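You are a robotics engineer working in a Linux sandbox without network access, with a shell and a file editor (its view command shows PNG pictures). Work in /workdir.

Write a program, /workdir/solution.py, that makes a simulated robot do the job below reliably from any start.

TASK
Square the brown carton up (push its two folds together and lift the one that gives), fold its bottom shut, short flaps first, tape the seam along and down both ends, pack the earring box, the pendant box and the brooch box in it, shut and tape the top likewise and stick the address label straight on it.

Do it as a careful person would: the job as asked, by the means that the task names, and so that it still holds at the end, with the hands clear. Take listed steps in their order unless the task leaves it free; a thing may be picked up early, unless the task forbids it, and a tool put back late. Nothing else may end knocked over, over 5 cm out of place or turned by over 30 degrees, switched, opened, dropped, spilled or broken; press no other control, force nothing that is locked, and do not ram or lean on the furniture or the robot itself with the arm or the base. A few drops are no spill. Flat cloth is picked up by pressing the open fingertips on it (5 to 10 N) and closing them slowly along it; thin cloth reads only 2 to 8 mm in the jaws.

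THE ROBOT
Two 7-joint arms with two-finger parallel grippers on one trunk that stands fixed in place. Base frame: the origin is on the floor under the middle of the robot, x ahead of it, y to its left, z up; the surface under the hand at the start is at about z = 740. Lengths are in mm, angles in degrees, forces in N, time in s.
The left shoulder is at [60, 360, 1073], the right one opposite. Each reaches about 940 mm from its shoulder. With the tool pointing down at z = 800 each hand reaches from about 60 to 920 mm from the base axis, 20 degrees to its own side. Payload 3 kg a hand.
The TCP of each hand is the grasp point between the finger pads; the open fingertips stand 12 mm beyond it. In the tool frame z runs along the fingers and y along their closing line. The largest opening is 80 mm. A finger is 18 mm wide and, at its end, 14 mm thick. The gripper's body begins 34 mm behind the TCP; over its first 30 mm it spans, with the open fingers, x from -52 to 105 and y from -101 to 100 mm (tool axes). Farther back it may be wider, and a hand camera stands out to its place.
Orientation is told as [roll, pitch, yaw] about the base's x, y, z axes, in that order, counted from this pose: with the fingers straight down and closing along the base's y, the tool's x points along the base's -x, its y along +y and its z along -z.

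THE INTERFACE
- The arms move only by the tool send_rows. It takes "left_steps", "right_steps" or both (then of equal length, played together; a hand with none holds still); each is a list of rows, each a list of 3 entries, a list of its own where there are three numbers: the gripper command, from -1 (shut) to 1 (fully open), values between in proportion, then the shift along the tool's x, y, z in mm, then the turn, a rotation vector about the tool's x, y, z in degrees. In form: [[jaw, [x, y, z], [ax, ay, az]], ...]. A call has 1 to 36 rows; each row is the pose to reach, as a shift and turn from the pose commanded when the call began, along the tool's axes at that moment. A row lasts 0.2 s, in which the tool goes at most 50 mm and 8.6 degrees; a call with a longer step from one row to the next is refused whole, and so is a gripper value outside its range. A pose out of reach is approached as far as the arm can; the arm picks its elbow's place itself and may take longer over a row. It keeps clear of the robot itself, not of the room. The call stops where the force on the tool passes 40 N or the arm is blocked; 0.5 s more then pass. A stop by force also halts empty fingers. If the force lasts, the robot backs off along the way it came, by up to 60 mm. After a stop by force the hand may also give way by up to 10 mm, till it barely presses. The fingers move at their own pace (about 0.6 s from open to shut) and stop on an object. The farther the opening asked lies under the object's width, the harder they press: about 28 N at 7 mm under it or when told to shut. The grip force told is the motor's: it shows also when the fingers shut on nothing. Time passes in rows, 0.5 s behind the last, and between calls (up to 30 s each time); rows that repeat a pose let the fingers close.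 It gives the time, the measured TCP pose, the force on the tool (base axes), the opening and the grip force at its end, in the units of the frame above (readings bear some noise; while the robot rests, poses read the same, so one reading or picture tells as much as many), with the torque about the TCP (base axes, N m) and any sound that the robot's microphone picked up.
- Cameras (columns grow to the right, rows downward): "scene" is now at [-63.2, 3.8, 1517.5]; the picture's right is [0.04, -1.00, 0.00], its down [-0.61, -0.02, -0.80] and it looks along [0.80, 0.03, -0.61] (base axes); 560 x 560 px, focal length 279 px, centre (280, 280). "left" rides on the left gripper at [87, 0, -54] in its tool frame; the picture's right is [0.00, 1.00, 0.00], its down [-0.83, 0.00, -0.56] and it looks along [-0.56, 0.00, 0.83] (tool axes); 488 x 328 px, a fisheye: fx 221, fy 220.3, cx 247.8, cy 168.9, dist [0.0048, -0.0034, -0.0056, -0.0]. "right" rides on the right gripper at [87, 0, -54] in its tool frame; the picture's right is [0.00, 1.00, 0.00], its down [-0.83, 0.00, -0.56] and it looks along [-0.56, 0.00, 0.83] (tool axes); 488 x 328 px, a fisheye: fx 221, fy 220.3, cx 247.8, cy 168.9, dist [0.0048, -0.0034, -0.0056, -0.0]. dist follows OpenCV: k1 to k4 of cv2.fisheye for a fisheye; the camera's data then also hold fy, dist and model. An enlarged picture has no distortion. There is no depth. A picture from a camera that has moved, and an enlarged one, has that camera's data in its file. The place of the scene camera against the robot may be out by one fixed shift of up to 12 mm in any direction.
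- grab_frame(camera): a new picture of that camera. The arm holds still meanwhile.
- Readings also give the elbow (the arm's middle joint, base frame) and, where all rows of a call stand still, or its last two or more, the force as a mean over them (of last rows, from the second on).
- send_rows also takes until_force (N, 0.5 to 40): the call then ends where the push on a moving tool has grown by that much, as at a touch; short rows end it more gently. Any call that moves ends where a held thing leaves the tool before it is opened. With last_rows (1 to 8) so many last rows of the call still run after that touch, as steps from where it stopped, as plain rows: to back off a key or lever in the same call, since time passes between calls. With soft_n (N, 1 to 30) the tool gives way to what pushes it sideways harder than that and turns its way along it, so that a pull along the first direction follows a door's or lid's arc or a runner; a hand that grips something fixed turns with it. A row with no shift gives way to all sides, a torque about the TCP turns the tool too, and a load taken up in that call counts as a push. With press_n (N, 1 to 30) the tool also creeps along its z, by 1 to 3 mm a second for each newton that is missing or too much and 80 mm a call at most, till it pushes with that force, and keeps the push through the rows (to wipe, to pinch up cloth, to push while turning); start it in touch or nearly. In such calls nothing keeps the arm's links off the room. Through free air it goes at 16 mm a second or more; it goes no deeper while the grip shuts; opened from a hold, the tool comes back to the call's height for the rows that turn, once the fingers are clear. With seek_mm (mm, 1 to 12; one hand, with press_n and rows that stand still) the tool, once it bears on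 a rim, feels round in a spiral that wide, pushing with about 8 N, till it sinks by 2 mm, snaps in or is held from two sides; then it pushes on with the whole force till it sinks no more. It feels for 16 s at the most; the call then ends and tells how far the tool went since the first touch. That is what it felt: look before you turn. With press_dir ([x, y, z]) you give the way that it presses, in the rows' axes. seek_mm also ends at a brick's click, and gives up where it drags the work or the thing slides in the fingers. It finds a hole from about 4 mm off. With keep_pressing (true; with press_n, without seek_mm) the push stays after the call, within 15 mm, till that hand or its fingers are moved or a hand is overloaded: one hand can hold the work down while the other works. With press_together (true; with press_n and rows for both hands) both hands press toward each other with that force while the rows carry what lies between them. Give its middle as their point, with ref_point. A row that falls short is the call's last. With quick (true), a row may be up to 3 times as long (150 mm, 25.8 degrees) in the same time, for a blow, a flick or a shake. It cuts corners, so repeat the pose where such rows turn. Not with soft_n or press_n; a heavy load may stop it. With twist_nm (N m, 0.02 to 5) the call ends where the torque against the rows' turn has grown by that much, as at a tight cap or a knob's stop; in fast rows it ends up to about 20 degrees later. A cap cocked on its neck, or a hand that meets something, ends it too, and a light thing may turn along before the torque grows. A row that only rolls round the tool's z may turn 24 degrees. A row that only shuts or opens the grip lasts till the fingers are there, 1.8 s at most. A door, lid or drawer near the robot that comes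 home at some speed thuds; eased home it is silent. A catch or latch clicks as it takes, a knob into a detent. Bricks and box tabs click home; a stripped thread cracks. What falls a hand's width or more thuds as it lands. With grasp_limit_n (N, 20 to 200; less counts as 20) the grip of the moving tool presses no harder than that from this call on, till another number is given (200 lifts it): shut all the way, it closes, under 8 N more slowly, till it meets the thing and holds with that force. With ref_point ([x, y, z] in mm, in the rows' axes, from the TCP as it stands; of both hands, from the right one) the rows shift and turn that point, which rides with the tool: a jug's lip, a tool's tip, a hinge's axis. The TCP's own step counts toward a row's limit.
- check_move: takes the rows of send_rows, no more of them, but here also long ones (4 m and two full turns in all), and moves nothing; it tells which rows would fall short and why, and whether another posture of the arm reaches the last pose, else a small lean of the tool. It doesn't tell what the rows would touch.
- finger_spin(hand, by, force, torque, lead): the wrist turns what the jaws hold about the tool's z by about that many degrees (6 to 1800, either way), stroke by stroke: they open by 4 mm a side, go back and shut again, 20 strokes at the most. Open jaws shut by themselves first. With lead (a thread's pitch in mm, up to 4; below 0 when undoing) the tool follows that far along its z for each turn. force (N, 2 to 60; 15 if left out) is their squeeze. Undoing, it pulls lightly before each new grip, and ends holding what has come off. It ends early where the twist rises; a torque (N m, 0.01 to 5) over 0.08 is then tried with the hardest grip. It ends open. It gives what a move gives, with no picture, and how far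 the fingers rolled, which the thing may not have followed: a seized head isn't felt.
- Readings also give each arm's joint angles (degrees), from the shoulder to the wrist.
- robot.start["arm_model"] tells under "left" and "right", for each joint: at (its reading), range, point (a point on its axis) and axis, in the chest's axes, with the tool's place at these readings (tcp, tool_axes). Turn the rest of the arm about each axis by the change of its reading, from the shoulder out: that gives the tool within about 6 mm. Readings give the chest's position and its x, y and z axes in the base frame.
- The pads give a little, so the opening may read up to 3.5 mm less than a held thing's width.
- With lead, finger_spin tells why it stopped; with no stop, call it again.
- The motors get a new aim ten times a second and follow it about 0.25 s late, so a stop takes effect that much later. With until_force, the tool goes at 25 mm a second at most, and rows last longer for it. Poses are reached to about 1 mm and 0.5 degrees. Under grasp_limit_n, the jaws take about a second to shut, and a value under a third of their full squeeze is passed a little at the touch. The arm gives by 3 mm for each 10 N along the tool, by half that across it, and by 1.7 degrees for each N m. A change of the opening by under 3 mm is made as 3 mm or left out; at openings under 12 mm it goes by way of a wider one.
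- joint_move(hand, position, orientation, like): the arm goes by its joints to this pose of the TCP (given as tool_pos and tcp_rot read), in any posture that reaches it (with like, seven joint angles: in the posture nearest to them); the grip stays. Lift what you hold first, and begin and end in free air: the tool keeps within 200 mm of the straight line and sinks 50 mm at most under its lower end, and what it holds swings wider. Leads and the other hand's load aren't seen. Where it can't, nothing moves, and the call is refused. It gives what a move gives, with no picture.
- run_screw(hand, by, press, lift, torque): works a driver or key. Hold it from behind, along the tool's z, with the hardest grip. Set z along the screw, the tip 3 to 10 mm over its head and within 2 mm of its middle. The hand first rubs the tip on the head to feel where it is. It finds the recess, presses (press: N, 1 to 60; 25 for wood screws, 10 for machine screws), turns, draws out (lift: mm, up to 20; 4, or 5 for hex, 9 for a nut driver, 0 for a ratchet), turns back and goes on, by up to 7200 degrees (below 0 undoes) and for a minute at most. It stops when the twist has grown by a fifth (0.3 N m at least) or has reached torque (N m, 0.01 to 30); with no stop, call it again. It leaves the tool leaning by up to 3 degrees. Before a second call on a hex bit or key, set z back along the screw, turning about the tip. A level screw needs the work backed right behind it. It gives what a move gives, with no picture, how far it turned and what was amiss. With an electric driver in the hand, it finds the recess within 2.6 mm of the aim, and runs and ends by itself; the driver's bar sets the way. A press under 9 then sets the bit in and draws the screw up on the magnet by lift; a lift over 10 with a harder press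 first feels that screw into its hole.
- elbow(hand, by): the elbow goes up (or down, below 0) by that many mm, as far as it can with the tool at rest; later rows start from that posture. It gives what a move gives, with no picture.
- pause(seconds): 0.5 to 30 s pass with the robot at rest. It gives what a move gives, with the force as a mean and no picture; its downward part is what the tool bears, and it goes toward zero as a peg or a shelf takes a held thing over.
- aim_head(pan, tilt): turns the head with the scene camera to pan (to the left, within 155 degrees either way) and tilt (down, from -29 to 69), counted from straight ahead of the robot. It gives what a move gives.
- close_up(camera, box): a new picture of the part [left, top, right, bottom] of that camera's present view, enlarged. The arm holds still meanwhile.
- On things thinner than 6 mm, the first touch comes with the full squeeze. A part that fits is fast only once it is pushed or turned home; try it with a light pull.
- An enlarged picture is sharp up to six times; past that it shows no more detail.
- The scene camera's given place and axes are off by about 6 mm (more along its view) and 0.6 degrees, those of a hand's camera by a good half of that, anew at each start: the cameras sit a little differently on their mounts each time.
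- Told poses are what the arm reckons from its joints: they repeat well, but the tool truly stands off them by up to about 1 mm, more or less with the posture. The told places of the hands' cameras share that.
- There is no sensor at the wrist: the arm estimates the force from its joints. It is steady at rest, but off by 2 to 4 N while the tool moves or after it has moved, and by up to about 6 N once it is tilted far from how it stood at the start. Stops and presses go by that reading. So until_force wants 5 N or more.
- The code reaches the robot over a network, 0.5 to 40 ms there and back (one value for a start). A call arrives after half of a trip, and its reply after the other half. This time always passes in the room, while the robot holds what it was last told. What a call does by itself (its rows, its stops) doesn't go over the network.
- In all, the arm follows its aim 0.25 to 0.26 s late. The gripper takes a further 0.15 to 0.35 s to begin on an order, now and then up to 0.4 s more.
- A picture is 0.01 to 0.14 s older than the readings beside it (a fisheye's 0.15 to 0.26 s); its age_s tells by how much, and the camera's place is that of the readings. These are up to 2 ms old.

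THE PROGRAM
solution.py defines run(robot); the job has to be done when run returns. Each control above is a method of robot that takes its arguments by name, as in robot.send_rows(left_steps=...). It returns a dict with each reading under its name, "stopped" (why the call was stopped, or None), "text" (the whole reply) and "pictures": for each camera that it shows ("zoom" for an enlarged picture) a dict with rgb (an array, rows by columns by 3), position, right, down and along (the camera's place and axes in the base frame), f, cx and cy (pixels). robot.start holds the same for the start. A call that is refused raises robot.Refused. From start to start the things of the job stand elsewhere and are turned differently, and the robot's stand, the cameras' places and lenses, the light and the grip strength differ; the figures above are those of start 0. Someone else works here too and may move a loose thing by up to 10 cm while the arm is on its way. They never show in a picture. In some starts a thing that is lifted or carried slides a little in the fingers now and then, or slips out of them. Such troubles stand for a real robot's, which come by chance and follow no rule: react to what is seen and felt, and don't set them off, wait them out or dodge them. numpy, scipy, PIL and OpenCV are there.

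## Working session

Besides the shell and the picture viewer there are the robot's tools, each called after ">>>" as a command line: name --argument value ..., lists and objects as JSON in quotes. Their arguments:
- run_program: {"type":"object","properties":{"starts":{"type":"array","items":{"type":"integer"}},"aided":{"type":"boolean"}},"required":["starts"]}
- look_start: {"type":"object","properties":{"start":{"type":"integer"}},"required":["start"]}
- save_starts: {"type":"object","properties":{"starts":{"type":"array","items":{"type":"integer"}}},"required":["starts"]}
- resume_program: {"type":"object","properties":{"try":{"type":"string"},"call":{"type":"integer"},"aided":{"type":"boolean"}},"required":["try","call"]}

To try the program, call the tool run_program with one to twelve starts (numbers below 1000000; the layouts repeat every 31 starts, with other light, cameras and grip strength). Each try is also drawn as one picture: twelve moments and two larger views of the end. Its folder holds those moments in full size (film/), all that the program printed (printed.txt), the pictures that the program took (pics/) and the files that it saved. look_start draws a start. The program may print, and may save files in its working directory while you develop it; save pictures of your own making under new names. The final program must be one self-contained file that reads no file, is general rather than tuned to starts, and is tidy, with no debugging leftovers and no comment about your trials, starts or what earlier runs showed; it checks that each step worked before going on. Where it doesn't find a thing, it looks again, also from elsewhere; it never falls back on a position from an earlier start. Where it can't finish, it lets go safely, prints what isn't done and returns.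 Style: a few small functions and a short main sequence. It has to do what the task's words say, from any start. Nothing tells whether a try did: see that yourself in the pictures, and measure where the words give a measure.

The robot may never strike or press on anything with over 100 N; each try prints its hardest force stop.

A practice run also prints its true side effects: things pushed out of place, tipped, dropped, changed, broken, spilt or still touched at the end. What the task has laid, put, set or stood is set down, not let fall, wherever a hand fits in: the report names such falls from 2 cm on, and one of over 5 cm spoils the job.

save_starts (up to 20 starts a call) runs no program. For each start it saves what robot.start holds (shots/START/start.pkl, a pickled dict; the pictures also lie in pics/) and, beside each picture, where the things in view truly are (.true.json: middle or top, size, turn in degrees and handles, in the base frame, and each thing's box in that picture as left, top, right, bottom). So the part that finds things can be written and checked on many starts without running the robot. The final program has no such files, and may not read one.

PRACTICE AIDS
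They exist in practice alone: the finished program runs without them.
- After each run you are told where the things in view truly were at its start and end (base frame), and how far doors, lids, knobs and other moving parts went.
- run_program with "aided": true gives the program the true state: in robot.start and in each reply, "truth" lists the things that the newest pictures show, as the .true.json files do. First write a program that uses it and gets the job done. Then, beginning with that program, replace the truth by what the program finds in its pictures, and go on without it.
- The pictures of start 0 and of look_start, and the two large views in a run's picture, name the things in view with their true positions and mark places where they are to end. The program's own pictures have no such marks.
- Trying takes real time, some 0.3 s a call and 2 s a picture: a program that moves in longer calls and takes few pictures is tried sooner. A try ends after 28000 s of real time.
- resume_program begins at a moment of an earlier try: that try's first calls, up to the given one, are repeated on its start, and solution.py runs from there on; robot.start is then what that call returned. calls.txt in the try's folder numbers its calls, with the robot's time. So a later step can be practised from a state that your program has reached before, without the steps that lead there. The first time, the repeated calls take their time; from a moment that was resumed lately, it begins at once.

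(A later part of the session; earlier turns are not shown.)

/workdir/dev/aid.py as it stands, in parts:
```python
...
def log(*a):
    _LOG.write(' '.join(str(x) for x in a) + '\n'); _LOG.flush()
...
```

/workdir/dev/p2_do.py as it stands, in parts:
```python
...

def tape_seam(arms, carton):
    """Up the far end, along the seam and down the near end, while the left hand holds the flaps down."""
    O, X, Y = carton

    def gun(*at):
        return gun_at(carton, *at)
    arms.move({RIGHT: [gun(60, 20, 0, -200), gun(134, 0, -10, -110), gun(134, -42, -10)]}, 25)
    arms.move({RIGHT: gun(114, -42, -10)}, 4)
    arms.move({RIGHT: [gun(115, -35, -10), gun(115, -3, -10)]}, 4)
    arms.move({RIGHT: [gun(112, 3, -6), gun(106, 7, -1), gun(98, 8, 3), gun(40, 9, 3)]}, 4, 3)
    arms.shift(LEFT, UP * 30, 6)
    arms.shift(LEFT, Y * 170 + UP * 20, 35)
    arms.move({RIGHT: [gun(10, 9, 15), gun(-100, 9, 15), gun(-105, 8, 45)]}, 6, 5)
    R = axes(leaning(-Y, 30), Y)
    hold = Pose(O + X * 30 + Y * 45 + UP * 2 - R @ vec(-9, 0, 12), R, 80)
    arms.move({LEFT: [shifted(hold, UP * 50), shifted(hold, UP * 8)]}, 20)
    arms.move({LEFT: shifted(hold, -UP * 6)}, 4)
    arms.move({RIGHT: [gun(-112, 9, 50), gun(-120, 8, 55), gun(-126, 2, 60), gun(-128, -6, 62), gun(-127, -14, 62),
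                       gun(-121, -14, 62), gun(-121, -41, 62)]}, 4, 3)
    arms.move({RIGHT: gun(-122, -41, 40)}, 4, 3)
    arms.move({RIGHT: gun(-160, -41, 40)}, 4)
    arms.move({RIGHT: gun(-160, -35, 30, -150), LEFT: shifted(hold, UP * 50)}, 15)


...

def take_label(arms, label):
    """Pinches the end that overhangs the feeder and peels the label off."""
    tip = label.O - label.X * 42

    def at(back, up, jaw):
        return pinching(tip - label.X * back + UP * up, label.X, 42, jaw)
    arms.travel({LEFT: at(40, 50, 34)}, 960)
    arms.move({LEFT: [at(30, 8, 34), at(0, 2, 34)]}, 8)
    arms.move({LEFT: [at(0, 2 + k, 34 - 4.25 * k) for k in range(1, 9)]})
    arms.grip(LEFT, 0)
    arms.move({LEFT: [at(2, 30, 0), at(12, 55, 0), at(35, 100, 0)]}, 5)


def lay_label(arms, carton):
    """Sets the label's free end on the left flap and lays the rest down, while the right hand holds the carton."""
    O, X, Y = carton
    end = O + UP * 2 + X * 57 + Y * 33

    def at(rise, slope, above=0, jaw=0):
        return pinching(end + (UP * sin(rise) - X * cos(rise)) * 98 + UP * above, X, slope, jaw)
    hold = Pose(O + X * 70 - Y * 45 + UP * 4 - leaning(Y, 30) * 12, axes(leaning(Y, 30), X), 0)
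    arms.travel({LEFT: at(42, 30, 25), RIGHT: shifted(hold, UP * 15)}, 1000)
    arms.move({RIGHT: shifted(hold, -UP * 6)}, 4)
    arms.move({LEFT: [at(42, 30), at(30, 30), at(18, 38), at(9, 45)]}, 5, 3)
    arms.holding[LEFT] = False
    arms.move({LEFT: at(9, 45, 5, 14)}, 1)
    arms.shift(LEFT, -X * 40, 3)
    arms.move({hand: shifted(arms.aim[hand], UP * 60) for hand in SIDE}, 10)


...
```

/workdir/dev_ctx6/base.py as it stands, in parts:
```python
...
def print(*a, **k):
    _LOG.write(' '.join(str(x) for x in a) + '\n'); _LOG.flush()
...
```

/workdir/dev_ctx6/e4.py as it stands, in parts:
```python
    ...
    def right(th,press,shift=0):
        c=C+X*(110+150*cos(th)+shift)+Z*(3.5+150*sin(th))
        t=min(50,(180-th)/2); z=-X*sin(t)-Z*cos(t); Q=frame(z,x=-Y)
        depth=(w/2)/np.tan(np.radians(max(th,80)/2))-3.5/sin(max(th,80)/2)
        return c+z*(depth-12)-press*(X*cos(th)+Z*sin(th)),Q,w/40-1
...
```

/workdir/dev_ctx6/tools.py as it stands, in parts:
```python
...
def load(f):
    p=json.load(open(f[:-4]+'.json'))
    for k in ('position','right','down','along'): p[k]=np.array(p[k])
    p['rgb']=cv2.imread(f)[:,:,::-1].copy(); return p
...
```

View /workdir/runs/061_start107/film.png

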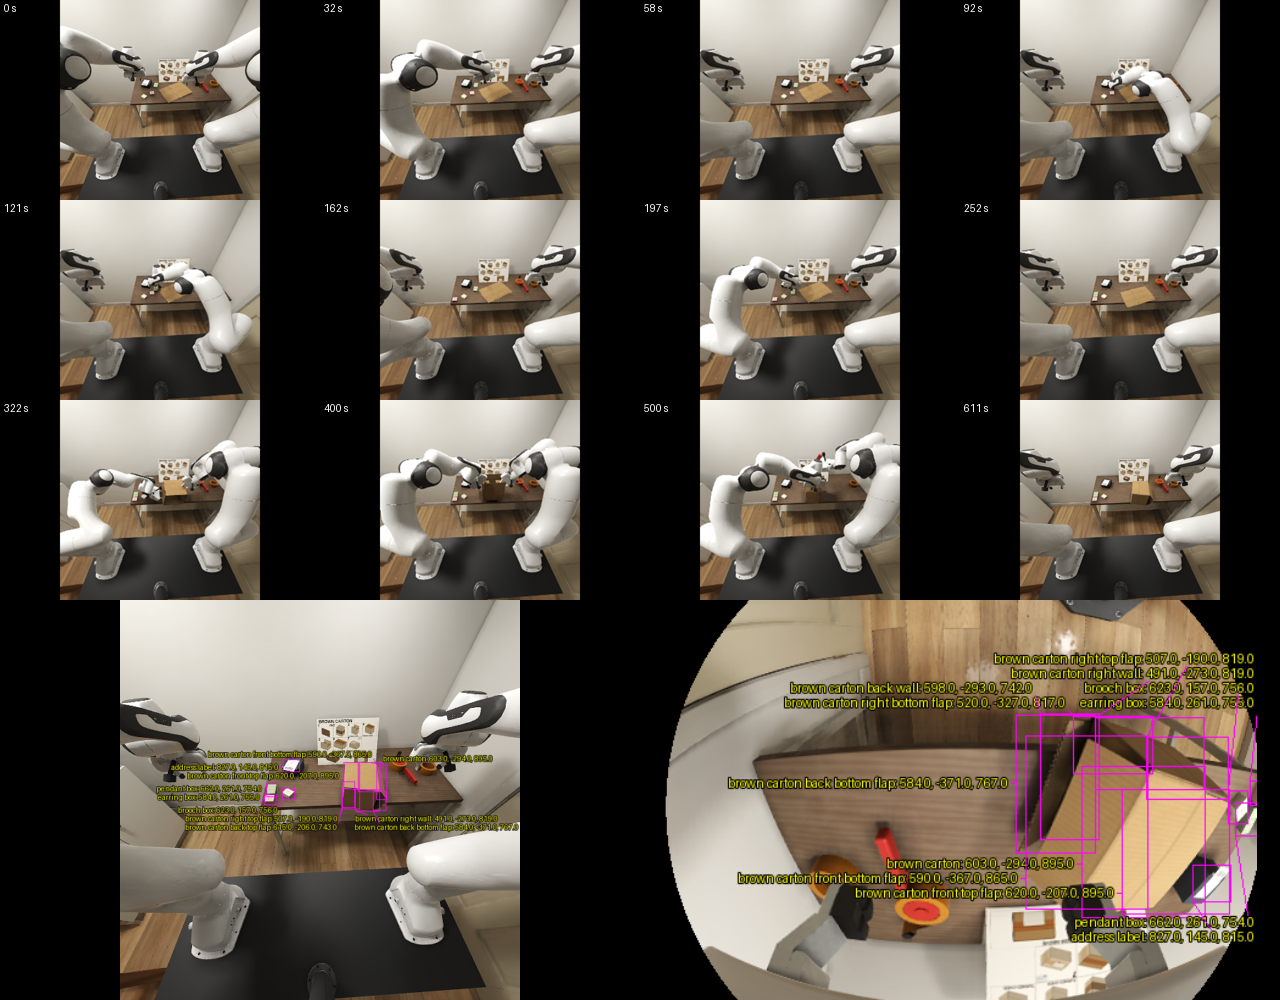

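```bash
cd /workdir && for d in runs/060_* runs/061_*; do echo -n "$(basename $d): "; grep -E "^#[0-9]+ (take:6|tape:[0-9]+|tape_seam:(6|9|21)) " $d/log.txt | grep -o -E "^#[0-9]+ [a-z_]+:[0-9]+|rF\[[^]]*\]w[0-9]+|red:[^ ]*" | tr '\n' ' ' | sed -E 's/#[0-9]+ /\n/g' | grep "red:" | grep -v "w[78][0-9]" | sed -E 's/rF\[[^]]*\]//; s/red:[-0-9]*,[-0-9]*,//; s/tape_seam/ts/' | tr '\n' '|'; echo; done
```

```text
060_start36: take:6 w22 784/10/0 |tape:8 w22 999/0/0 |ts:6 w22 1000/172/90 |ts:9 w22 1045/172/90 |ts:21 w22 1005/-7/90 |tape:12 w22 1000/0/1 |take:6 w22 785/10/0 |tape:8 w22 1000/0/0 |ts:6 w22 926/175/90 |ts:9 w22 971/177/90 |ts:21 w22 931/-5/90 |tape:12 w22 999/0/1 |
060_start37: 
060_start43: take:6 w22 784/-1/0 |tape:8 w22 998/0/1 |ts:6 w22 998/160/91 |ts:9 w22 1042/161/90 |take:6 w22 783/0/1 |tape:8 w22 992/0/10 |ts:6 w22 1000/115/101 |ts:9 w22 1044/109/100 |take:6 w22 784/-1/0 |tape:8 w22 1001/0/0 |ts:6 w22 998/163/90 |ts:9 w22 1043/165/90 |ts:21 w22 1003/-16/90 |tape:12 w22 999/0/1 |take:6 w22 784/0/0 |tape:8 w22 999/0/0 |ts:6 w22 924/162/91 |ts:9 w22 969/163/90 |ts:21 w22 931/-14/90 |tape:12 w22 999/0/1 |
060_start45: take:6 w22 784/6/0 |tape:8 w22 998/0/0 |ts:6 w22 999/171/91 |ts:9 w22 1044/175/90 |ts:21 w22 1006/-7/89 |tape:12 w22 998/0/1 |take:6 w22 783/7/0 |tape:8 w22 1000/0/0 |ts:6 w22 927/176/90 |ts:9 w22 971/176/90 |ts:21 w22 932/-4/90 |tape:12 w22 998/0/2 |
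060_start46: take:6 w22 776/9/3 |take:6 w22 783/8/1 |tape:8 w22 999/0/1 |ts:6 w22 999/157/91 |ts:9 w22 1045/157/91 |ts:21 w23 1005/-16/90 |tape:12 w22 999/0/1 |take:6 w22 784/8/0 |tape:8 w22 999/0/0 |ts:6 w22 925/161/91 |ts:9 w22 970/163/90 |take:6 w22 783/8/1 |tape:8 w22 999/0/1 |ts:6 w22 926/159/91 |ts:9 w22 970/159/91 |take:6 w22 783/8/0 |tape:8 w22 999/0/0 |ts:6 w22 926/158/91 |ts:9 w22 970/158/91 |take:6 w22 783/8/1 |tape:8 w22 999/0/0 |ts:6 w22 926/158/91 |ts:9 w22 970/158/91 |ts:21 w23 932/-18/90 |tape:12 w22 998/0/3 |take:6 w22 777/9/3 |
060_start47: take:6 w22 783/2/0 |tape:8 w22 999/-1/0 |ts:6 w22 999/173/90 |ts:9 w22 1043/173/90 |ts:21 w22 1004/-6/90 |tape:12 w22 999/0/0 |take:6 w22 783/3/1 |tape:8 w22 999/0/0 |ts:6 w22 924/173/90 |ts:9 w22 969/172/90 |ts:21 w22 929/-4/90 |tape:12 w22 998/0/2 |
060_start59: take:6 w22 777/-5/3 |take:6 w22 783/-5/0 |tape:8 w22 999/0/0 |ts:6 w22 999/176/90 |ts:9 w22 1043/177/90 |ts:21 w22 1004/-6/89 |tape:12 w22 999/0/0 |take:6 w22 783/-1/1 |tape:8 w22 1001/0/0 |ts:6 w22 924/176/90 |ts:9 w22 968/176/90 |ts:21 w22 930/-5/90 |tape:12 w22 1000/0/1 |take:6 w22 777/-1/3 |
060_start60: take:6 w22 783/19/1 |tape:8 w22 999/0/0 |ts:6 w22 997/174/90 |ts:9 w22 1041/174/90 |ts:21 w22 1005/-8/89 |tape:12 w22 999/0/1 |take:6 w22 784/19/0 |tape:8 w22 1000/0/0 |ts:6 w22 924/177/90 |ts:9 w22 968/179/89 |ts:21 w22 930/-6/90 |tape:12 w22 999/0/1 |
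060_start63: take:6 w22 783/9/0 |tape:8 w22 1000/0/0 |ts:6 w22 999/161/91 |ts:9 w22 1043/162/90 |take:6 w22 784/9/0 |tape:8 w22 1000/0/0 |ts:6 w22 999/162/91 |ts:9 w22 1044/163/90 |take:6 w22 783/9/0 |tape:8 w22 999/0/0 |ts:6 w22 998/161/91 |ts:9 w23 1042/164/90 |take:6 w22 783/9/1 |tape:8 w22 1000/0/0 |ts:6 w22 998/163/91 |ts:9 w22 1042/165/90 |take:6 w22 784/9/1 |tape:8 w22 1001/0/0 |ts:6 w22 999/164/91 |ts:9 w22 1044/166/90 |
060_start71: take:6 w22 784/-4/0 |tape:8 w22 1000/0/0 |ts:6 w22 998/170/90 |ts:9 w22 1043/170/90 |take:6 w22 783/-5/0 |tape:8 w22 1001/0/0 |ts:6 w22 999/170/91 |ts:9 w22 1044/170/90 |take:6 w22 784/-5/0 |tape:8 w22 999/0/0 |ts:6 w22 999/173/90 |ts:9 w22 1043/172/90 |ts:21 w23 1002/-7/89 |tape:12 w22 999/0/2 |take:6 w22 783/-6/1 |tape:8 w22 999/0/1 |ts:6 w22 926/169/91 |ts:9 w22 971/167/91 |ts:21 w23 932/-6/90 |tape:12 w22 998/0/2 |
060_start80: take:6 w22 783/1/0 |tape:8 w22 999/0/1 |ts:6 w22 1000/170/90 |ts:9 w22 1044/171/90 |ts:21 w22 1004/-8/90 |tape:12 w22 998/0/2 |take:6 w22 784/2/0 |tape:8 w22 999/0/0 |ts:6 w22 927/173/90 |ts:9 w22 972/173/90 |ts:21 w22 933/-5/90 |tape:12 w22 999/0/1 |
060_start85: take:6 w22 777/-1/3 |take:6 w22 783/-1/0 |tape:8 w22 998/0/0 |ts:6 w22 999/163/90 |ts:9 w22 1043/167/90 |ts:21 w22 1005/-15/90 |tape:12 w22 1000/0/0 |
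061_start100: take:6 w22 784/12/0 |tape:8 w22 1000/0/0 |ts:6 w22 1005/173/90 |ts:9 w22 1075/2/90 |ts:21 w22 1030/-6/90 |tape:12 w22 999/0/1 |take:6 w22 783/13/0 |tape:8 w22 1001/0/0 |ts:6 w22 929/176/90 |ts:9 w22 1000/-7/90 |ts:21 w22 957/-3/90 |tape:12 w22 1000/0/1 |
061_start101: take:6 w22 783/4/0 |tape:8 w22 1000/0/0 |ts:6 w22 1005/171/90 |ts:9 w26 1080/-7/90 |ts:21 w22 1030/-8/90 |tape:12 w22 998/0/2 |take:6 w22 783/5/0 |tape:8 w22 1000/0/0 |ts:6 w22 931/173/90 |ts:9 w26 1006/-6/90 |ts:21 w22 955/-6/90 |tape:12 w22 998/0/2 |
061_start102: take:6 w22 784/-4/0 |tape:8 w22 999/0/0 |ts:6 w22 1005/172/91 |ts:9 w22 1074/1/90 |ts:21 w22 1031/-5/90 |tape:12 w22 999/0/1 |take:6 w22 783/-4/0 |tape:8 w22 999/0/0 |ts:6 w22 931/175/90 |ts:9 w22 1000/-2/90 |ts:21 w22 957/-4/90 |tape:12 w22 998/0/1 |
061_start107: take:6 w22 779/7/4 |tape:8 w22 986/0/18 |ts:6 w22 1004/113/108 |ts:9 w27 1076/48/111 |ts:21 w28 1043/40/117 |tape:12 w27 972/16/36 |
061_start116: take:6 w22 776/-1/3 |take:6 w22 783/-1/0 |tape:8 w22 999/0/0 |ts:6 w22 1004/163/91 |ts:9 w28 1080/-13/90 |ts:21 w22 1028/-16/89 |tape:12 w22 999/0/1 |
061_start122: take:6 w22 784/-7/0 |tape:8 w22 1000/0/0 |ts:6 w22 1002/174/90 |ts:9 w28 1080/-6/90 |ts:21 w22 1028/-8/89 |tape:12 w22 1001/0/1 |take:6 w22 784/-8/0 |tape:8 w22 1000/0/0 |ts:6 w22 928/173/90 |ts:9 w27 1006/-4/90 |ts:21 w22 955/-6/90 |tape:12 w22 1000/0/0 |
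061_start93: take:6 w22 784/10/0 |tape:8 w22 1000/0/0 |
061_start94: take:6 w22 783/10/1 |tape:8 w22 1000/0/0 |ts:6 w22 1005/164/90 |ts:9 w22 1075/-10/90 |ts:21 w22 1029/-14/90 |tape:12 w22 999/0/1 |take:6 w22 783/10/0 |tape:8 w22 999/0/0 |ts:6 w22 932/163/91 |ts:9 w22 1000/-7/90 |ts:21 w22 957/-13/90 |tape:12 w22 998/0/1 |
061_start95: take:6 w22 785/11/0 |tape:8 w22 999/0/0 |ts:6 w22 1007/172/90 |ts:9 w22 1074/-4/90 |ts:21 w22 1032/-7/90 |tape:12 w22 1000/0/1 |take:6 w22 783/11/0 |tape:8 w22 1000/0/0 |ts:6 w22 931/175/90 |ts:9 w22 1000/-8/90 |ts:21 w22 958/-5/90 |tape:12 w22 999/0/1 |
061_start96: take:6 w22 783/11/1 |tape:8 w22 1000/0/0 |ts:6 w22 1004/172/91 |ts:9 w22 1074/-7/90 |ts:21 w22 1029/-6/90 |tape:12 w22 1001/0/0 |take:6 w22 784/11/0 |tape:8 w22 999/0/0 |ts:6 w22 929/178/90 |ts:9 w22 1000/-4/90 |ts:21 w22 956/-4/90 |tape:12 w22 1000/0/1 |
061_start97: take:6 w22 783/10/0 |tape:8 w22 999/0/0 |ts:6 w22 1005/172/90 |ts:9 w22 1074/0/90 |ts:21 w22 1031/-5/90 |tape:12 w22 1000/0/0 |take:6 w22 782/10/0 |tape:8 w22 999/0/0 |ts:6 w22 931/172/91 |ts:9 w22 1000/0/90 |ts:21 w22 957/-4/90 |tape:12 w22 999/0/1 |
061_start99: take:6 w22 783/11/1 |tape:8 w22 1000/0/0 |ts:6 w22 1004/175/90 |ts:9 w22 1074/-7/90 |ts:21 w22 1030/-6/90 |tape:12 w22 999/0/1 |take:6 w22 783/13/0 |tape:8 w22 999/0/0 |ts:6 w22 931/176/90 |ts:9 w22 1001/-3/90 |ts:21 w22 957/-5/90 |tape:12 w22 998/0/1 |
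```

```bash
cd /workdir && sed -n 150,166p runs/061_start93/calls.txt | cut -c1-250; ls runs/061_start93 runs/061_start93/pics | head -60; python3 - <<'E'
import json,glob
t=json.load(open(glob.glob('/workdir/shots/0/pics/*right.true.json')[0])) if glob.glob('/workdir/shots/0/pics/*right.true.json') else None
T=t['things'] if isinstance(t,dict) else t
for x in T:
    if 'gun' in x['name'] or 'roll' in x['name']: print(x)
E
```

```text
150 328.2 s grab_frame
151 329.1 s send_rows
152 330.2 s pause
153 330.2 s grab_frame
154 332.6 s send_rows
155 334.6 s send_rows
156 336.7 s send_rows
157 337.9 s send_rows
158 340.5 s send_rows
159 340.6 s close_up
160 348.0 s send_rows
161 352.9 s send_rows
162 359.6 s send_rows
163 359.6 s close_up
164 361.8 s send_rows
165 363.8 s send_rows
166 365.5 s send_rows
runs/061_start93:
calls.txt
film
film.png
log.txt
pics
printed.txt
solution.py
views.pkl

runs/061_start93/pics:
000_left.json
000_left.png
000_right.json
000_right.png
000_scene.json
000_scene.png
002_zoom.json
002_zoom.png
006_right.json
006_right.png
010_right.json
010_right.png
014_right.json
014_right.png
019_left.json
019_left.png
023_left.json
023_left.png
025_zoom.json
025_zoom.png
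026_zoom.json
026_zoom.png
028_zoom.json
028_zoom.png
032_right.json
032_right.png
035_right.json
035_right.png
037_zoom.json
037_zoom.png
038_zoom.json
038_zoom.png
067_left.json
067_left.png
084_zoom.json
084_zoom.png
085_zoom.json
085_zoom.png
094_zoom.json
094_zoom.png
095_zoom.json
095_zoom.png
103_zoom.json
103_zoom.png
104_zoom.json
104_zoom.png
116_zoom.json
116_zoom.png
139_zoom.json
{'name': 'red tape gun', 'centre': [725.0, -541.0, 769.0], 'size': [307.0, 125.0, 58.0], 'yaw': 8.0, 'tilt': 0, 'foot_top_z': [740.0, 798.0], 'handles': [[635.0, -571.0, 769.0]], 'box': [111, 93, 190, 230]}
```

```bash
cd /workdir && for d in runs/060_* runs/061_*; do echo "$(basename $d): $(grep -c 'take:6' $d/log.txt) takes"; grep -E "TROUBLE" $d/log.txt | cut -c1-130 | sed 's/ lF\[.*//; s/^/     /'; done; grep -l "thud" runs/06[01]_*/log.txt
```

```text
060_start36: 8 takes
060_start37: 2 takes
     TROUBLE a move was stopped: stopped in row 4 (right hand): the held thing left the tool; the commanded pose is now the measured on
     TROUBLE not to be seen: pendant box
060_start43: 9 takes
     TROUBLE no tape comes off the roll
     TROUBLE no tape comes off the roll
     TROUBLE the long flaps spring back
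060_start45: 8 takes
     TROUBLE a move was stopped: stopped in row 6 (left hand): the held thing left the tool; the commanded pose is now the measured one
     TROUBLE the controller broke the call off; the robot may have moved
     TROUBLE the controller broke the call off; the robot may have moved
060_start46: 12 takes
     TROUBLE no tape comes off the roll
     TROUBLE no tape comes off the roll
     TROUBLE no tape comes off the roll
060_start47: 8 takes
060_start59: 9 takes
     TROUBLE the earring box is no longer where it was
060_start60: 8 takes
     TROUBLE a move was stopped: stopped in row 5 (right hand): the force on the tool passed its limit at 40 N (the readings are from a
     TROUBLE a move was stopped: stopped in row 5 (right hand): the force on the tool passed its limit at 40 N (the readings are from a
     TROUBLE a move was stopped: stopped in row 5 (right hand): the force on the tool passed its limit at 40 N (the readings are from a
     TROUBLE a move was stopped: stopped in row 5 (left hand): the held thing left the tool; the commanded pose is now the measured one
060_start63: 8 takes
     TROUBLE no tape comes off the roll
     TROUBLE no tape comes off the roll
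     TROUBLE no tape comes off the roll
     TROUBLE no tape comes off the roll
     TROUBLE no tape comes off the roll
     TROUBLE no tape comes off the roll
060_start71: 11 takes
     TROUBLE no tape comes off the roll
     TROUBLE no tape comes off the roll
060_start80: 9 takes
     TROUBLE a move was stopped: stopped in row 5 (left hand): the held thing left the tool; the commanded pose is now the measured one
060_start85: 5 takes
     TROUBLE a move was stopped: stopped in row 8 (left hand): the arm was blocked (hand on something outside); the commanded pose is n
     TROUBLE a move was stopped: stopped in row 8 (left hand): the arm was blocked (hand on something outside); the commanded pose is n
     TROUBLE a move was stopped: stopped in row 8 (left hand): the arm was blocked (hand on something outside); the commanded pose is n
     TROUBLE a move was stopped: stopped in row 8 (left hand): the arm was blocked (hand on something outside); the commanded pose is n
     TROUBLE a move was stopped: stopped in row 6 (left hand): the arm was blocked (hand on something outside); the commanded pose is n
     TROUBLE a move was stopped: stopped in row 6 (left hand): the arm was blocked (hand on something outside); the commanded pose is n
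061_start100: 7 takes
     TROUBLE a move was stopped: the controller broke the call off; the robot may have moved
061_start101: 8 takes
     TROUBLE a move was stopped: stopped in row 5 (left hand): the held thing left the tool; the commanded pose is now the measured one
061_start102: 9 takes
     TROUBLE a move was stopped: stopped in row 9 (right hand): the held thing left the tool; the commanded pose is now the measured on
     TROUBLE the pendant box is no longer where it was
061_start107: 3 takes
     TROUBLE the tape does not run along the seam and down the end
     TROUBLE the standing carton is not to be seen
061_start116: 2 takes
     TROUBLE not to be seen: earring box
061_start122: 9 takes
     TROUBLE a move was stopped: stopped in row 14 (left hand): the held thing left the tool; the commanded pose is now the measured on
     TROUBLE a move was stopped: the controller broke the call off; the robot may have moved
061_start93: 2 takes
     TROUBLE a move was stopped: stopped in row 28 (right hand): the held thing left the tool; the commanded pose is now the measured o
     TROUBLE the tape gun is not to be seen
061_start94: 8 takes
061_start95: 7 takes
     TROUBLE the earring box is no longer where it was
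061_start96: 8 takes
     TROUBLE the fingers hold nothing of the right width
061_start97: 7 takes
     TROUBLE a move was stopped: stopped in row 22 (left hand): the force on the tool passed its limit at 40 N (the readings are from a
     TROUBLE a move was stopped: stopped in row 8 (left hand): the force on the tool passed its limit at 40 N (the readings are from af
     TROUBLE the label is not to be seen
061_start99: 7 takes
     TROUBLE the brooch box is no longer where it was
     TROUBLE the long flaps spring back
runs/061_start102/log.txt
runs/061_start122/log.txt
runs/061_start93/log.txt
```

```bash
cd /workdir && grep -A22 "== #363 put_label_on" runs/061_start97/log.txt | cut -c1-330 | sed 's/Bt=90.*bro:638,-145,817\/86\/0//'; echo; for d in runs/060_* runs/061_*; do echo -n "$(basename $d): "; grep -E "^#[0-9]+ (take_label|lay_label:[0-9]+) ?" $d/log.txt | grep -o -E "^#[0-9]+ [a-z_]+:[0-9]+|lF\[[^]]*\]w[0-9]+|add:[^ ]*" | tr '\n' ' ' | sed -E 's/#[0-9]+ /\n/g' | sed -E 's/take_label/t/; s/lay_label/l/; s/add:[-0-9]*,[-0-9]*,//; s/lF//' | head -6 | tr '\n' '|'; echo; done
```

```text
== #363 put_label_on t=862 18:26:06
   see #364 address label NONE 0.33 None
   see #365 s address label [839 136   0] 1.00,1.00,0.65,1.00,0.65,0.70 err [-1.2  1.4  0.4]
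#366 take_label:6 lF[3 -1 2]w34 rF[0 0 0]w79  add:840,135,815/-90/0  
#367 take_label:7 lF[2 0 2]w34 rF[0 0 -1]w79  add:840,135,815/-90/0  
#368 take_label:8 lF[4 0 7]w0 rF[0 0 0]w79  add:837,135,839/-90/41  STOP stopped in row 8 (left hand): the force on the tool passed its limit at 40 N (the readings are from after the stop); the commanded pose i
TROUBLE a move was stopped: stopped in row 8 (left hand): the force on the tool passed its limit at 40 N (the readings are from after the stop); the commanded pose is now the measured one lF[4 0 7]w0 rF[0 0 0]w79 Bt=90 Ft=90 Lt=90 Lw=87 Rt=90 bro:634,-232,792/176/90 ear:637,-143,759/-4/0 pen:638,-145,788/175/0 bro:638,-145,817/8
#370 grip:5 lF[1 0 2]w12 rF[0 1 0]w79  add:843,134,826/-90/1  
#371 let_go:6 lF[2 0 1]w12 rF[0 1 0]w79  add:800,134,841/-91/27  
#372 grip:5 lF[2 0 1]w12 rF[0 1 0]w79  add:800,134,841/-90/27  
#373 let_go:6 lF[1 0 1]w12 rF[0 0 -1]w79  add:800,134,841/-90/27  
#374 park:3 lF[-1 -1 0]w80 rF[-1 0 2]w79 Ft=90 Rt=90 bro:634,-232,792/176/90 ear:637,-143,759/-4/0 pen:638,-145,788/175/0 bro:638,-145,817/86/0 add:483,468,984/-30/89 red:752,-523,769/10/0  
#375 park:3 lF[0 -1 0]w80 rF[-1 0 2]w79 Ft=90 Rt=90 bro:634,-232,792/176/90 ear:637,-143,759/-4/0 pen:638,-145,788/175/0 bro:638,-145,817/86/0 add:489,467,984/-89/91 red:752,-523,769/10/0  
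   see #376 s standing [ 636 -155   -4] 0.76,0.81,0.82 err [-3.2  0.6  0.1]
   see #377 address label NONE 0.33 None
#379 looks:6 lF[-1 -1 0]w80 rF[0 1 1]w79  add:550,111,1003/-65/90 red:752,-523,769/10/0  
#382 park:3 lF[0 -1 1]w80 rF[0 0 1]w79 Ft=90 Rt=90 bro:634,-232,792/176/90 ear:637,-143,759/-4/0 pen:638,-145,788/175/0 bro:638,-145,817/86/0 add:489,467,984/-81/89 red:752,-523,769/10/0  
#383 looks:6 lF[-1 0 0]w80 rF[-1 1 0]w79  add:629,234,1003/0/87 red:752,-523,769/10/0  
#386 park:3 lF[2 -1 0]w80 rF[0 0 1]w79 Ft=90 Rt=90 bro:634,-232,792/176/90 ear:637,-143,759/-4/0 pen:638,-145,788/175/0 bro:638,-145,817/86/0 add:488,476,985/0/76 red:752,-523,769/10/0  
   see #386 address label NONE 0.32,0.50,0.63,0.32,0.48,0.36 the label is not to be seen
TROUBLE the label is not to be seen lF[2 -1 0]w80 rF[0 0 1]w79 Ft=90 Rt=90 bro:634,-232,792/176/90 ear:637,-143,759/-4/0 pen:638,-145,788/175/0 bro:638,-145,817/86/0 add:488,476,985/0/76 red:752,-523,769/10/0
#388 grip:5 lF[2 -1 0]w80 rF[0 0 1]w79 Ft=90 Rt=90 bro:634,-232,792/176/90 ear:637,-143,759/-4/0 pen:638,-145,788/175/0 bro:638,-145,817/86/0 add:488,463,983/-38/90 red:752,-523,769/10/0  
#389 let_go:6 lF[0 0 0]w80 rF[0 0 1]w79 Ft=90 Rt=90 bro:634,-232,792/176/90 ear:637,-143,759/-4/0 pen:638,-145,788/175/0 bro:638,-145,817/86/0 add:490,463,1034/-70/89 red:752,-523,769/10/0  

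060_start36: |t:6 [2 2 1]w34 815/-90/0 |t:7 [1 1 0]w34 815/-90/0 |t:8 [6 1 5]w1 825/-90/0 |t:10 [1 2 -1]w0 876/-90/53 |l:8 [2 2 0]w0 903/-94/44 |
060_start37: 
060_start43: |t:6 [-2 -2 2]w33 815/-108/0 |t:7 [-2 -2 1]w33 815/-108/0 |t:8 [2 -1 7]w0 840/-108/43 |t:10 [-3 0 2]w0 881/-108/53 |l:8 [-4 0 2]w0 905/-103/45 |
060_start45: |t:6 [4 0 1]w33 815/-107/0 |t:7 [2 0 2]w33 815/-107/0 |t:8 [10 -3 7]w0 838/-107/39 |t:10 [3 0 0]w0 879/-106/53 |l:8 [3 0 -1]w0 906/-94/42 |
060_start46: |t:6 [0 1 -1]w34 815/-112/0 |t:7 [-1 1 -1]w34 815/-112/0 |t:8 [4 -1 4]w0 828/-112/1 |t:10 [-1 1 0]w0 882/-112/53 |l:8 [0 2 -1]w0 907/-107/44 |
060_start47: |t:6 [0 -1 0]w34 815/-89/0 |t:7 [-1 -2 1]w34 815/-89/0 |t:8 [7 0 8]w0 827/-89/0 |t:10 [-1 -1 1]w0 880/-89/53 |l:8 [0 0 2]w0 907/-93/41 |
060_start59: |t:6 [1 3 -1]w34 815/-75/0 |t:7 [2 4 0]w34 815/-75/0 |t:8 [7 2 8]w0 840/-75/42 |t:10 [1 2 0]w0 880/-75/53 |l:8 [2 3 0]w0 906/-93/42 |
060_start60: |t:6 [0 0 1]w34 815/-80/0 |t:7 [-1 1 0]w34 815/-80/0 |t:8 [4 1 5]w0 840/-80/42 |t:10 [1 3 0]w0 883/-80/52 |l:8 [0 -1 0]w0 909/-94/41 |
060_start63: 
060_start71: |t:6 [0 -3 0]w34 815/-79/0 |t:7 [0 -3 1]w34 815/-79/0 |t:8 [2 -3 1]w5 824/-79/0 |t:10 [0 -3 0]w0 880/-80/53 |l:8 [0 -4 1]w0 906/-96/43 |
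060_start80: |t:6 [-1 2 0]w34 815/-83/0 |t:7 [0 2 0]w34 815/-83/0 |t:8 [2 3 6]w0 839/-83/41 |t:10 [1 2 1]w0 882/-83/53 |l:8 [1 3 1]w0 908/-94/41 |
060_start85: 
061_start100: |t:6 [1 1 0]w34 815/-90/0 |t:7 [0 3 0]w34 815/-90/0 |t:8 [8 0 7]w0 826/-90/0 |t:10 [1 3 0]w0 877/-90/53 |l:8 [1 1 2]w0 905/-93/41 |
061_start101: |t:6 [2 2 -2]w34 815/-76/0 |t:7 [2 -2 -1]w34 815/-76/0 |t:8 [3 0 4]w0 828/-77/0 |t:10 [2 0 -1]w0 883/-77/53 |l:8 [2 1 -1]w0 908/-96/45 |
061_start102: |t:6 [-3 2 -2]w34 815/-79/0 |t:7 [-4 1 -4]w34 815/-79/0 |t:8 [1 2 6]w1 826/-79/0 |t:10 [-4 2 -3]w0 878/-79/52 |l:8 [-3 2 -4]w0 905/-94/42 |
061_start107: 
061_start116: 
061_start122: |t:6 [0 -2 -2]w34 815/-80/0 |t:7 [0 0 -2]w34 815/-80/0 |t:8 [4 -1 3]w0 839/-80/41 |t:10 [-1 -3 -2]w0 882/-81/53 |l:8 [1 -2 -2]w0 908/-95/42 |
061_start93: 
061_start94: |t:6 [-2 0 -2]w34 815/-92/0 |t:7 [-1 -1 0]w34 815/-92/0 |t:8 [4 -1 6]w0 827/-92/0 |t:10 [-1 0 -2]w0 878/-92/52 |l:8 [0 -1 -3]w0 905/-102/42 |
061_start95: |t:6 [-1 1 1]w34 815/-94/0 |t:7 [-2 0 0]w34 815/-94/0 |t:8 [4 2 8]w0 840/-94/42 |t:10 [-1 1 -1]w0 881/-94/52 |l:8 [-1 2 -1]w0 906/-95/42 |
061_start96: |t:6 [-3 -4 -4]w34 815/-98/0 |t:7 [-1 -1 -3]w34 815/-98/0 |t:8 [6 -5 7]w0 826/-98/0 |t:10 [-2 -2 -4]w0 877/-98/53 |l:8 [-2 -2 -2]w0 904/-94/42 |
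061_start97: |t:6 [3 -1 2]w34 815/-90/0 |t:7 [2 0 2]w34 815/-90/0 |t:8 [4 0 7]w0 839/-90/41 
061_start99: |t:6 [-2 0 2]w34 815/-90/0 |t:7 [-3 -1 1]w34 815/-90/0 |t:8 [2 -1 7]w1 826/-90/0 |t:10 [0 -1 -2]w0 877/-90/53 |l:8 [-3 0 0]w0 905/-93/41 |
```

```bash
cd /workdir && for d in 060_start37 060_start45 060_start60 060_start80 061_start101 061_start102 061_start122 061_start93; do echo "### $d"; grep -E "take:6|left the tool" runs/$d/log.txt | grep -v TROUBLE | awk '/left the tool/{print; exit} {print $1,$2,$0 ~ /w22/ ? "gun":"box"}' | cut -c1-300 | sed -E 's/(Bb|Fb|Lw|Rb|Lb|Bt|Ft|Lt|Rt)=[-0-9]+ //g; s/add:[^ ]*//; s/; the comm.*//'; n=$(grep -m1 "left the tool" runs/$d/log.txt | cut -d' ' -f1); grep -B2 -m1 "left the tool" runs/$d/log.txt | head -2 | cut -c1-230 | sed -E 's/(Bb|Fb|Lw|Rb|Lb|Bt|Ft|Lt|Rt)=[-0-9]+ //g; s/add:[^ ]*//'; grep -A5 -m1 "TROUBLE.*left the tool" runs/$d/log.txt | tail -1 | cut -c1-230 | sed -E 's/(Bb|Fb|Lw|Rb|Lb|Bt|Ft|Lt|Rt)=[-0-9]+ //g; s/add:[^ ]*//'; done
```

```text
### 060_start37
#56 take:6 box
#57 put_down:2 lF[1 1 -1]w80 rF[-1 0 0]w50 bro:730,-254,742/-99/0 ear:653,165,755/-102/0 pen:787,-89,754/-163/0 bro:732,80,756/-1/0   STOP stopped in row 4 (right hand): the held thing left the tool
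#55 grip:5 lF[1 0 -1]w80 rF[1 1 0]w52 bro:730,-254,742/-99/0 ear:653,165,755/-102/0 pen:791,-90,754/-169/0 bro:732,80,756/-1/0   
#56 take:6 lF[1 1 -2]w80 rF[0 0 0]w52 bro:730,-254,742/-99/0 ear:653,165,755/-102/0 pen:790,-90,769/-169/0 bro:732,80,756/-1/0   
#63 park:3 lF[1 0 -1]w80 rF[1 0 -1]w80  bro:730,-254,742/-99/0 ear:653,165,755/-102/0 pen:787,-89,754/-163/0 bro:732,80,756/-1/0  red:749,-621,769/10/0  
### 060_start45
#93 take:6 box
#121 take:6 box
#218 take:6 gun
#289 take:6 box
#307 take:6 box
#324 take:6 box
#325 pack:8 lF[2 -2 2]w43 rF[1 0 0]w79 bro:668,-94,792/-92/90 ear:579,-93,759/179/0 pen:578,-93,788/-91/0 bro:619,159,756/-129/0   STOP stopped in row 6 (left hand): the held thing left the tool
#323 grip:5 lF[2 -1 2]w44 rF[1 0 1]w79 bro:668,-94,792/-92/90 ear:579,-93,759/179/0 pen:578,-93,788/-91/0 bro:623,158,756/-129/1   
#324 take:6 lF[1 -1 1]w44 rF[1 0 1]w79 bro:668,-94,792/-92/90 ear:579,-93,759/179/0 pen:578,-93,788/-91/0 bro:623,158,771/-129/1   
#331 park:3 lF[1 0 1]w80 rF[1 1 1]w79 bro:668,-94,792/-92/90 ear:579,-93,759/179/0 pen:578,-93,788/-91/0 bro:619,159,756/-129/0   
### 060_start60
#666 take:6 box
#1667 take:6 box
#1668 put_down:2 lF[-1 1 0]w50 rF[-1 -3 0]w78 bro:627,-141,742/-90/0 ear:672,292,755/-49/0 pen:755,78,754/46/0 bro:588,360,756/0/0   STOP stopped in row 5 (left hand): the held thing left the tool
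#1666 grip:5 lF[-1 1 0]w51 rF[-1 -3 0]w78 bro:627,-141,742/-90/0 ear:672,292,755/-49/0 pen:754,71,754/56/0 bro:588,360,756/0/0   
#1667 take:6 lF[0 2 -2]w51 rF[-1 -3 0]w78 bro:627,-141,742/-90/0 ear:672,292,755/-49/0 pen:753,72,769/56/0 bro:588,360,756/0/0   
#1674 park:3 lF[1 -1 1]w79 rF[0 3 2]w78  bro:627,-141,742/-90/0 ear:672,292,755/-49/0 pen:755,78,754/46/0 bro:588,360,756/0/0  red:740,-482,769/19/0  
### 060_start80
#41 take:6 box
#58 take:6 box
#73 take:6 box
#167 take:6 gun
#238 take:6 box
#239 pack:8 lF[1 2 -2]w49 rF[1 -2 0]w79 bro:673,-90,792/-91/90 ear:587,160,755/-90/0 pen:678,160,754/90/0 bro:769,160,756/0/0   STOP stopped in row 5 (left hand): the held thing left the tool
#237 grip:5 lF[0 2 0]w51 rF[1 -1 -1]w79 bro:673,-90,792/-91/90 ear:588,159,755/-90/0 pen:678,160,754/90/0 bro:769,160,756/0/0   
#238 take:6 lF[-1 1 0]w51 rF[1 -1 -1]w79 bro:673,-90,792/-91/90 ear:588,160,770/-90/0 pen:678,160,754/90/0 bro:769,160,756/0/0   
#245 park:3 lF[1 1 0]w79 rF[1 -2 -1]w79 bro:673,-90,792/-91/90 ear:587,160,755/-90/0 pen:678,160,754/90/0 bro:769,160,756/0/0  red:755,-675,769/1/0  
### 061_start101
#97 take:6 box
#98 put_down:2 lF[1 0 -1]w50 rF[0 0 0]w80 bro:743,-186,742/-96/0 ear:611,20,755/178/0 pen:630,181,754/76/0 bro:747,81,756/140/0   STOP stopped in row 5 (left hand): the held thing left the tool
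#96 grip:5 lF[1 -1 0]w51 rF[0 0 1]w80 bro:743,-186,742/-96/0 ear:611,24,755/179/0 pen:630,181,754/76/0 bro:747,81,756/140/0   
#97 take:6 lF[2 0 -1]w51 rF[0 0 1]w80 bro:743,-186,742/-96/0 ear:611,24,770/179/0 pen:630,181,754/76/0 bro:747,81,756/140/0   
#104 park:3 lF[-1 0 0]w80 rF[0 2 1]w80  bro:743,-186,742/-96/0 ear:611,20,755/178/0 pen:630,181,754/76/0 bro:747,81,756/140/0  red:769,-549,769/4/0  
### 061_start102
#352 take:6 box
#368 take:6 box
#382 take:6 box
#383 put_down:2 lF[-2 2 -2]w80 rF[4 -4 2]w53 bro:739,-160,742/-114/0 ear:652,160,755/89/0 pen:595,260,754/-90/0 bro:740,68,756/-154/0  HEARD thud STOP stopped in row 9 (right hand): the held thing left the tool
#381 grip:5 lF[0 2 -2]w80 rF[3 -2 4]w55 bro:739,-160,742/-114/0 ear:652,160,755/89/0 pen:595,260,754/-90/0 bro:729,51,756/-166/0   
#382 take:6 lF[0 2 -2]w80 rF[3 -3 3]w55 bro:739,-160,742/-114/0 ear:652,160,755/89/0 pen:595,260,754/-90/0 bro:729,51,771/-166/0   
#389 park:3 lF[0 0 0]w80 rF[4 -1 2]w78  bro:739,-160,742/-114/0 ear:652,160,755/89/0 pen:595,260,754/-90/0 bro:740,68,756/-154/0  red:801,-549,769/-4/0  
### 061_start122
#122 take:6 box
#144 take:6 box
#230 take:6 gun
#299 take:6 box
#302 lower_in:7 lF[0 -1 0]w49 rF[0 -1 -1]w80 bro:672,-88,792/-91/90 ear:563,98,755/-15/180 pen:598,360,754/-90/0 bro:727,360,756/135/0  HEARD thud STOP stopped in row 14 (left hand): the held thing left the tool
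#300 pack:8 lF[0 -1 -1]w51 rF[0 0 -1]w80 bro:672,-88,792/-91/90 ear:673,293,959/-49/0 pen:598,360,754/-90/0 bro:727,360,756/135/0  red:741,-488,769/-7/0  
   see #301 s standing [597 -88 -92 -45   2 -45   2] 0.71,0.83,0.78 err [ 1.8 -1.  -0.6]
#308 park:3 lF[1 -1 0]w79 rF[0 0 -1]w80 bro:672,-88,792/-91/90 ear:563,98,755/-15/180 pen:598,360,754/-90/0 bro:727,360,756/135/0  red:741,-488,769/-7/0  
### 061_start93
#62 take:6 box
#157 take:6 gun
#162 tape_seam:6 lF[-2 -2 8]w32 rF[3 0 -1]w0 bro:647,-96,866/174/90 ear:585,260,755/180/0 pen:721,157,754/-142/0 bro:675,249,756/178/0  HEARD thud STOP stopped in row 28 (right hand): the held thing left the tool
#160 hold_long_flaps:7 lF[2 -2 2]w80 rF[0 1 -5]w22 bro:646,-97,866/174/90 ear:585,260,755/180/0 pen:721,157,754/-142/0 bro:675,249,756/178/0  red:663,-548,1000/0/0  
#161 hold_long_flaps:8 lF[-2 1 16]w31 rF[1 0 -4]w22  bro:646,-95,866/174/90 ear:585,260,755/180/0 pen:721,157,754/-142/0 bro:675,249,756/178/0  red:662,-548,1000/0/0  
#168 park:3 lF[0 -4 -1]w79 rF[2 1 -2]w77 bro:646,-96,866/174/90 ear:585,260,755/180/0 pen:721,157,754/-142/0 bro:675,249,756/178/0  red:848,-526,767/154/176  
```

```bash
cd /workdir && cat > jumps.py <<'E'
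import sys,re,numpy as np
"""things that moved in a step that should not move them"""
OK={'car':'drag_flat raise_fold break_creases stand_up roll_over flip swivel tape_seam'.split(),
    'red':'take tape tape_seam put_down grip hold_long_flaps'.split(),
    'box':'take put_down pack lower_in pull_box grip swivel'.split(),'add':'take_label grip lay_label'.split()}
for d in sys.argv[1:]:
    last={}; out=[]
    for l in open(d+'/log.txt'):
        if not l.startswith('#'): continue
        fn=l.split()[1].split(':')[0]
        its=re.findall(r'(\w{3}):(-?\d+),(-?\d+),(-?\d+)/(-?\d+)/(\d+)',l)
        for i,(n,*v) in enumerate(its):
            v=np.array(v,float)
            if n=='bro': n='car' if (i==0 and not(753<v[2]<758 and v[4] in(0,180)) and (v[4]>=2 or v[2]<753) and not(v[2]>756 and v[4]<30 and v[2]>762)) else 'brooch'
            k=n if n in OK else 'box'
            if n in last and np.linalg.norm(v[:2]-last[n][0][:2])>9 and not (set(last[n][1]+[fn])&set(OK[k])):
                out.append('%s %s %s %s->%s'%(l.split()[0],l.split()[1],n,last[n][0][:4].astype(int),v[:4].astype(int)))
            last[n]=(v,[])
        for n in last:
            if not any(n[:3]==x[0] or (n=='car' and x[0]=='bro') for x in its): last[n][1].append(fn)
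    print(d[5:],*[o.replace('  ',' ').replace('[ ','[') for o in out],sep='\n    ' if out else '')
E
python3 jumps.py runs/060_* runs/061_* | cut -c1-120 | grep -v "brooch.*\(742\|752\|792\|866\|895\|917\)"
```

```text
060_start36
    #316 fold_long_flaps:9 car [634 -253 793 175]->[636 -244 792 175]
    #316 fold_long_flaps:9 ear [640 -164 759 176]->[642 -155 759 175]
    #316 fold_long_flaps:9 pen [641 -165 788  -5]->[643 -156 788  -5]
    #316 fold_long_flaps:9 brooch [640 -165 818  86]->[643 -156 818  85]
060_start37
060_start43
    #173 let_go:6 red [867 -191 1040 161]->[853 -239 1041 161]
    #202 let_go:6 red [861 -180 1043 117]->[848 -228 1043 117]
    #268 spread_long_flaps:9 car [680 -52 792 -15]->[677 -62 792 -15]
    #372 fold_long_flaps:9 car [674 -212 793 167]->[679 -202 792 166]
    #372 fold_long_flaps:9 ear [693 -128 759  77]->[699 -118 759  76]
    #372 fold_long_flaps:9 pen [693 -127 788 166]->[699 -118 788 166]
    #372 fold_long_flaps:9 brooch [694 -127 818 -104]->[700 -118 817 -105]
060_start45
060_start46
    #332 let_go:6 red [874 -184 969 164]->[863 -232 969 164]
    #360 let_go:6 red [866 -184 969 161]->[854 -233 970 161]
    #388 let_go:6 red [858 -187 968 160]->[844 -235 968 160]
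060_start47
060_start59
    #222 spread_long_flaps:9 car [637 -97 793 -6]->[636 -107 792  -6]
    #238 take_box:2 ear [585 261 755 180]->[570 220 755 179]
060_start60
    #1874 fold_long_flaps:9 car [632 -217 793 174]->[634 -207 792 174]
    #1874 fold_long_flaps:9 ear [638 -130 759  -5]->[641 -121 759  -6]
    #1874 fold_long_flaps:9 pen [638 -130 788  -6]->[641 -120 788  -7]
    #1874 fold_long_flaps:9 brooch [638 -129 818  84]->[641 -120 818  84]
060_start63
    #181 let_go:6 red [870 -171 1041 163]->[856 -220 1042 163]
    #210 let_go:6 red [860 -167 1042 163]->[848 -215 1041 164]
    #237 let_go:6 car [686 -41 867 167]->[678 -36 866 168]
    #238 let_go:6 red [852 -160 1041 164]->[841 -208 1041 164]
    #266 let_go:6 red [844 -154 1041 165]->[833 -202 1041 165]
    #295 let_go:6 red [836 -147 1042 166]->[826 -196 1043 166]
060_start71
    #253 let_go:6 red [821 -203 1042 171]->[814 -252 1041 171]
    #281 let_go:6 red [811 -197 1042 171]->[805 -247 1043 171]
    #348 spread_long_flaps:9 car [610 -93 792 -6]->[611 -82 792 -7]
060_start80
060_start85
    #2334 pull_box:4 car [699 -66 866 166]->[695 -76 866 168]
    #2469 flip:10 add [842 144 817 -85]->[843 153 815 -91]
    #2473 roll_over:9 add [843 153 815 -91]->[832 152 836 -89]
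    #2477 let_go:6 add [834 151 835 -90]->[840 195 836 -101]
    #2480 park:3 add [840 195 836 -101]->[827 194 813 -102]
061_start100
    #318 fold_long_flaps:9 car [631 -255 793 176]->[632 -246 792 176]
061_start101
061_start102
    #581 take_box:2 pen [595 260 754 -90]->[622 263 754 -90]
061_start107
    #262 tape:12 car [640 -173 917 140]->[603 -294 895 169]
061_start116
    #176 break_creases:16 ear [693 42 755 153]->[672 39 755 151]
    #219 stand_up:11 ear [672 47 755 154]->[673 24 755 154]
    #220 stand_up:12 ear [673 24 755 154]->[674 34 755 154]
    #319 flip:11 ear [673 35 755 154]->[667  9 756 154]
061_start122
    #278 spread_long_flaps:9 car [648 -10 793 -7]->[646 -20 792 -7]
    #433 fold_long_flaps:9 car [631 -169 793 175]->[633 -159 792 175]
    #433 fold_long_flaps:9 ear [637 -83 759 -5]->[640 -73 759 -5]
    #433 fold_long_flaps:9 pen [637 -84 788 -5]->[640 -74 788 -5]
    #433 fold_long_flaps:9 brooch [637 -82 818 85]->[640 -72 818 85]
061_start93
061_start94
061_start95
    #252 take_box:2 ear [587 260 755  0]->[583 235 755  0]
    #335 fold_long_flaps:9 ear [638 -163 759 -95]->[637 -172 759 -95]
    #335 fold_long_flaps:9 pen [638 -166 788 175]->[637 -175 788 175]
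    #335 fold_long_flaps:9 brooch [638 -165 818 -96]->[637 -174 818 -95]
061_start96
    #253 spread_long_flaps:9 car [641 -102 792  -5]->[639 -114 792  -5]
    #254 spread_long_flaps:10 car [639 -114 792  -5]->[636 -139 792  -5]
061_start97
    #119 let_go:6 car [627 -123 759 -90]->[626 -114 760 -89]
    #371 let_go:6 add [843 134 826 -90]->[800 134 841 -91]
    #374 park:3 add [800 134 841 -90]->[483 468 984 -30]
    #379 looks:6 add [489 467 984 -89]->[550 111 1003 -65]
    #382 park:3 add [550 111 1003 -65]->[489 467 984 -81]
    #383 looks:6 add [489 467 984 -81]->[629 234 1003  0]
    #386 park:3 add [629 234 1003  0]->[488 476 985  0]
061_start99
    #299 take_box:2 brooch [726 210 756  0]->[703 202 756  1]
    #348 fold_long_flaps:9 car [630 -256 793 175]->[632 -246 792 176]
    #348 fold_long_flaps:9 ear [634 -168 759 175]->[636 -158 759 175]
    #348 fold_long_flaps:9 pen [634 -168 788 175]->[636 -158 788 175]
    #348 fold_long_flaps:9 brooch [635 -168 818  86]->[637 -158 818  86]
```

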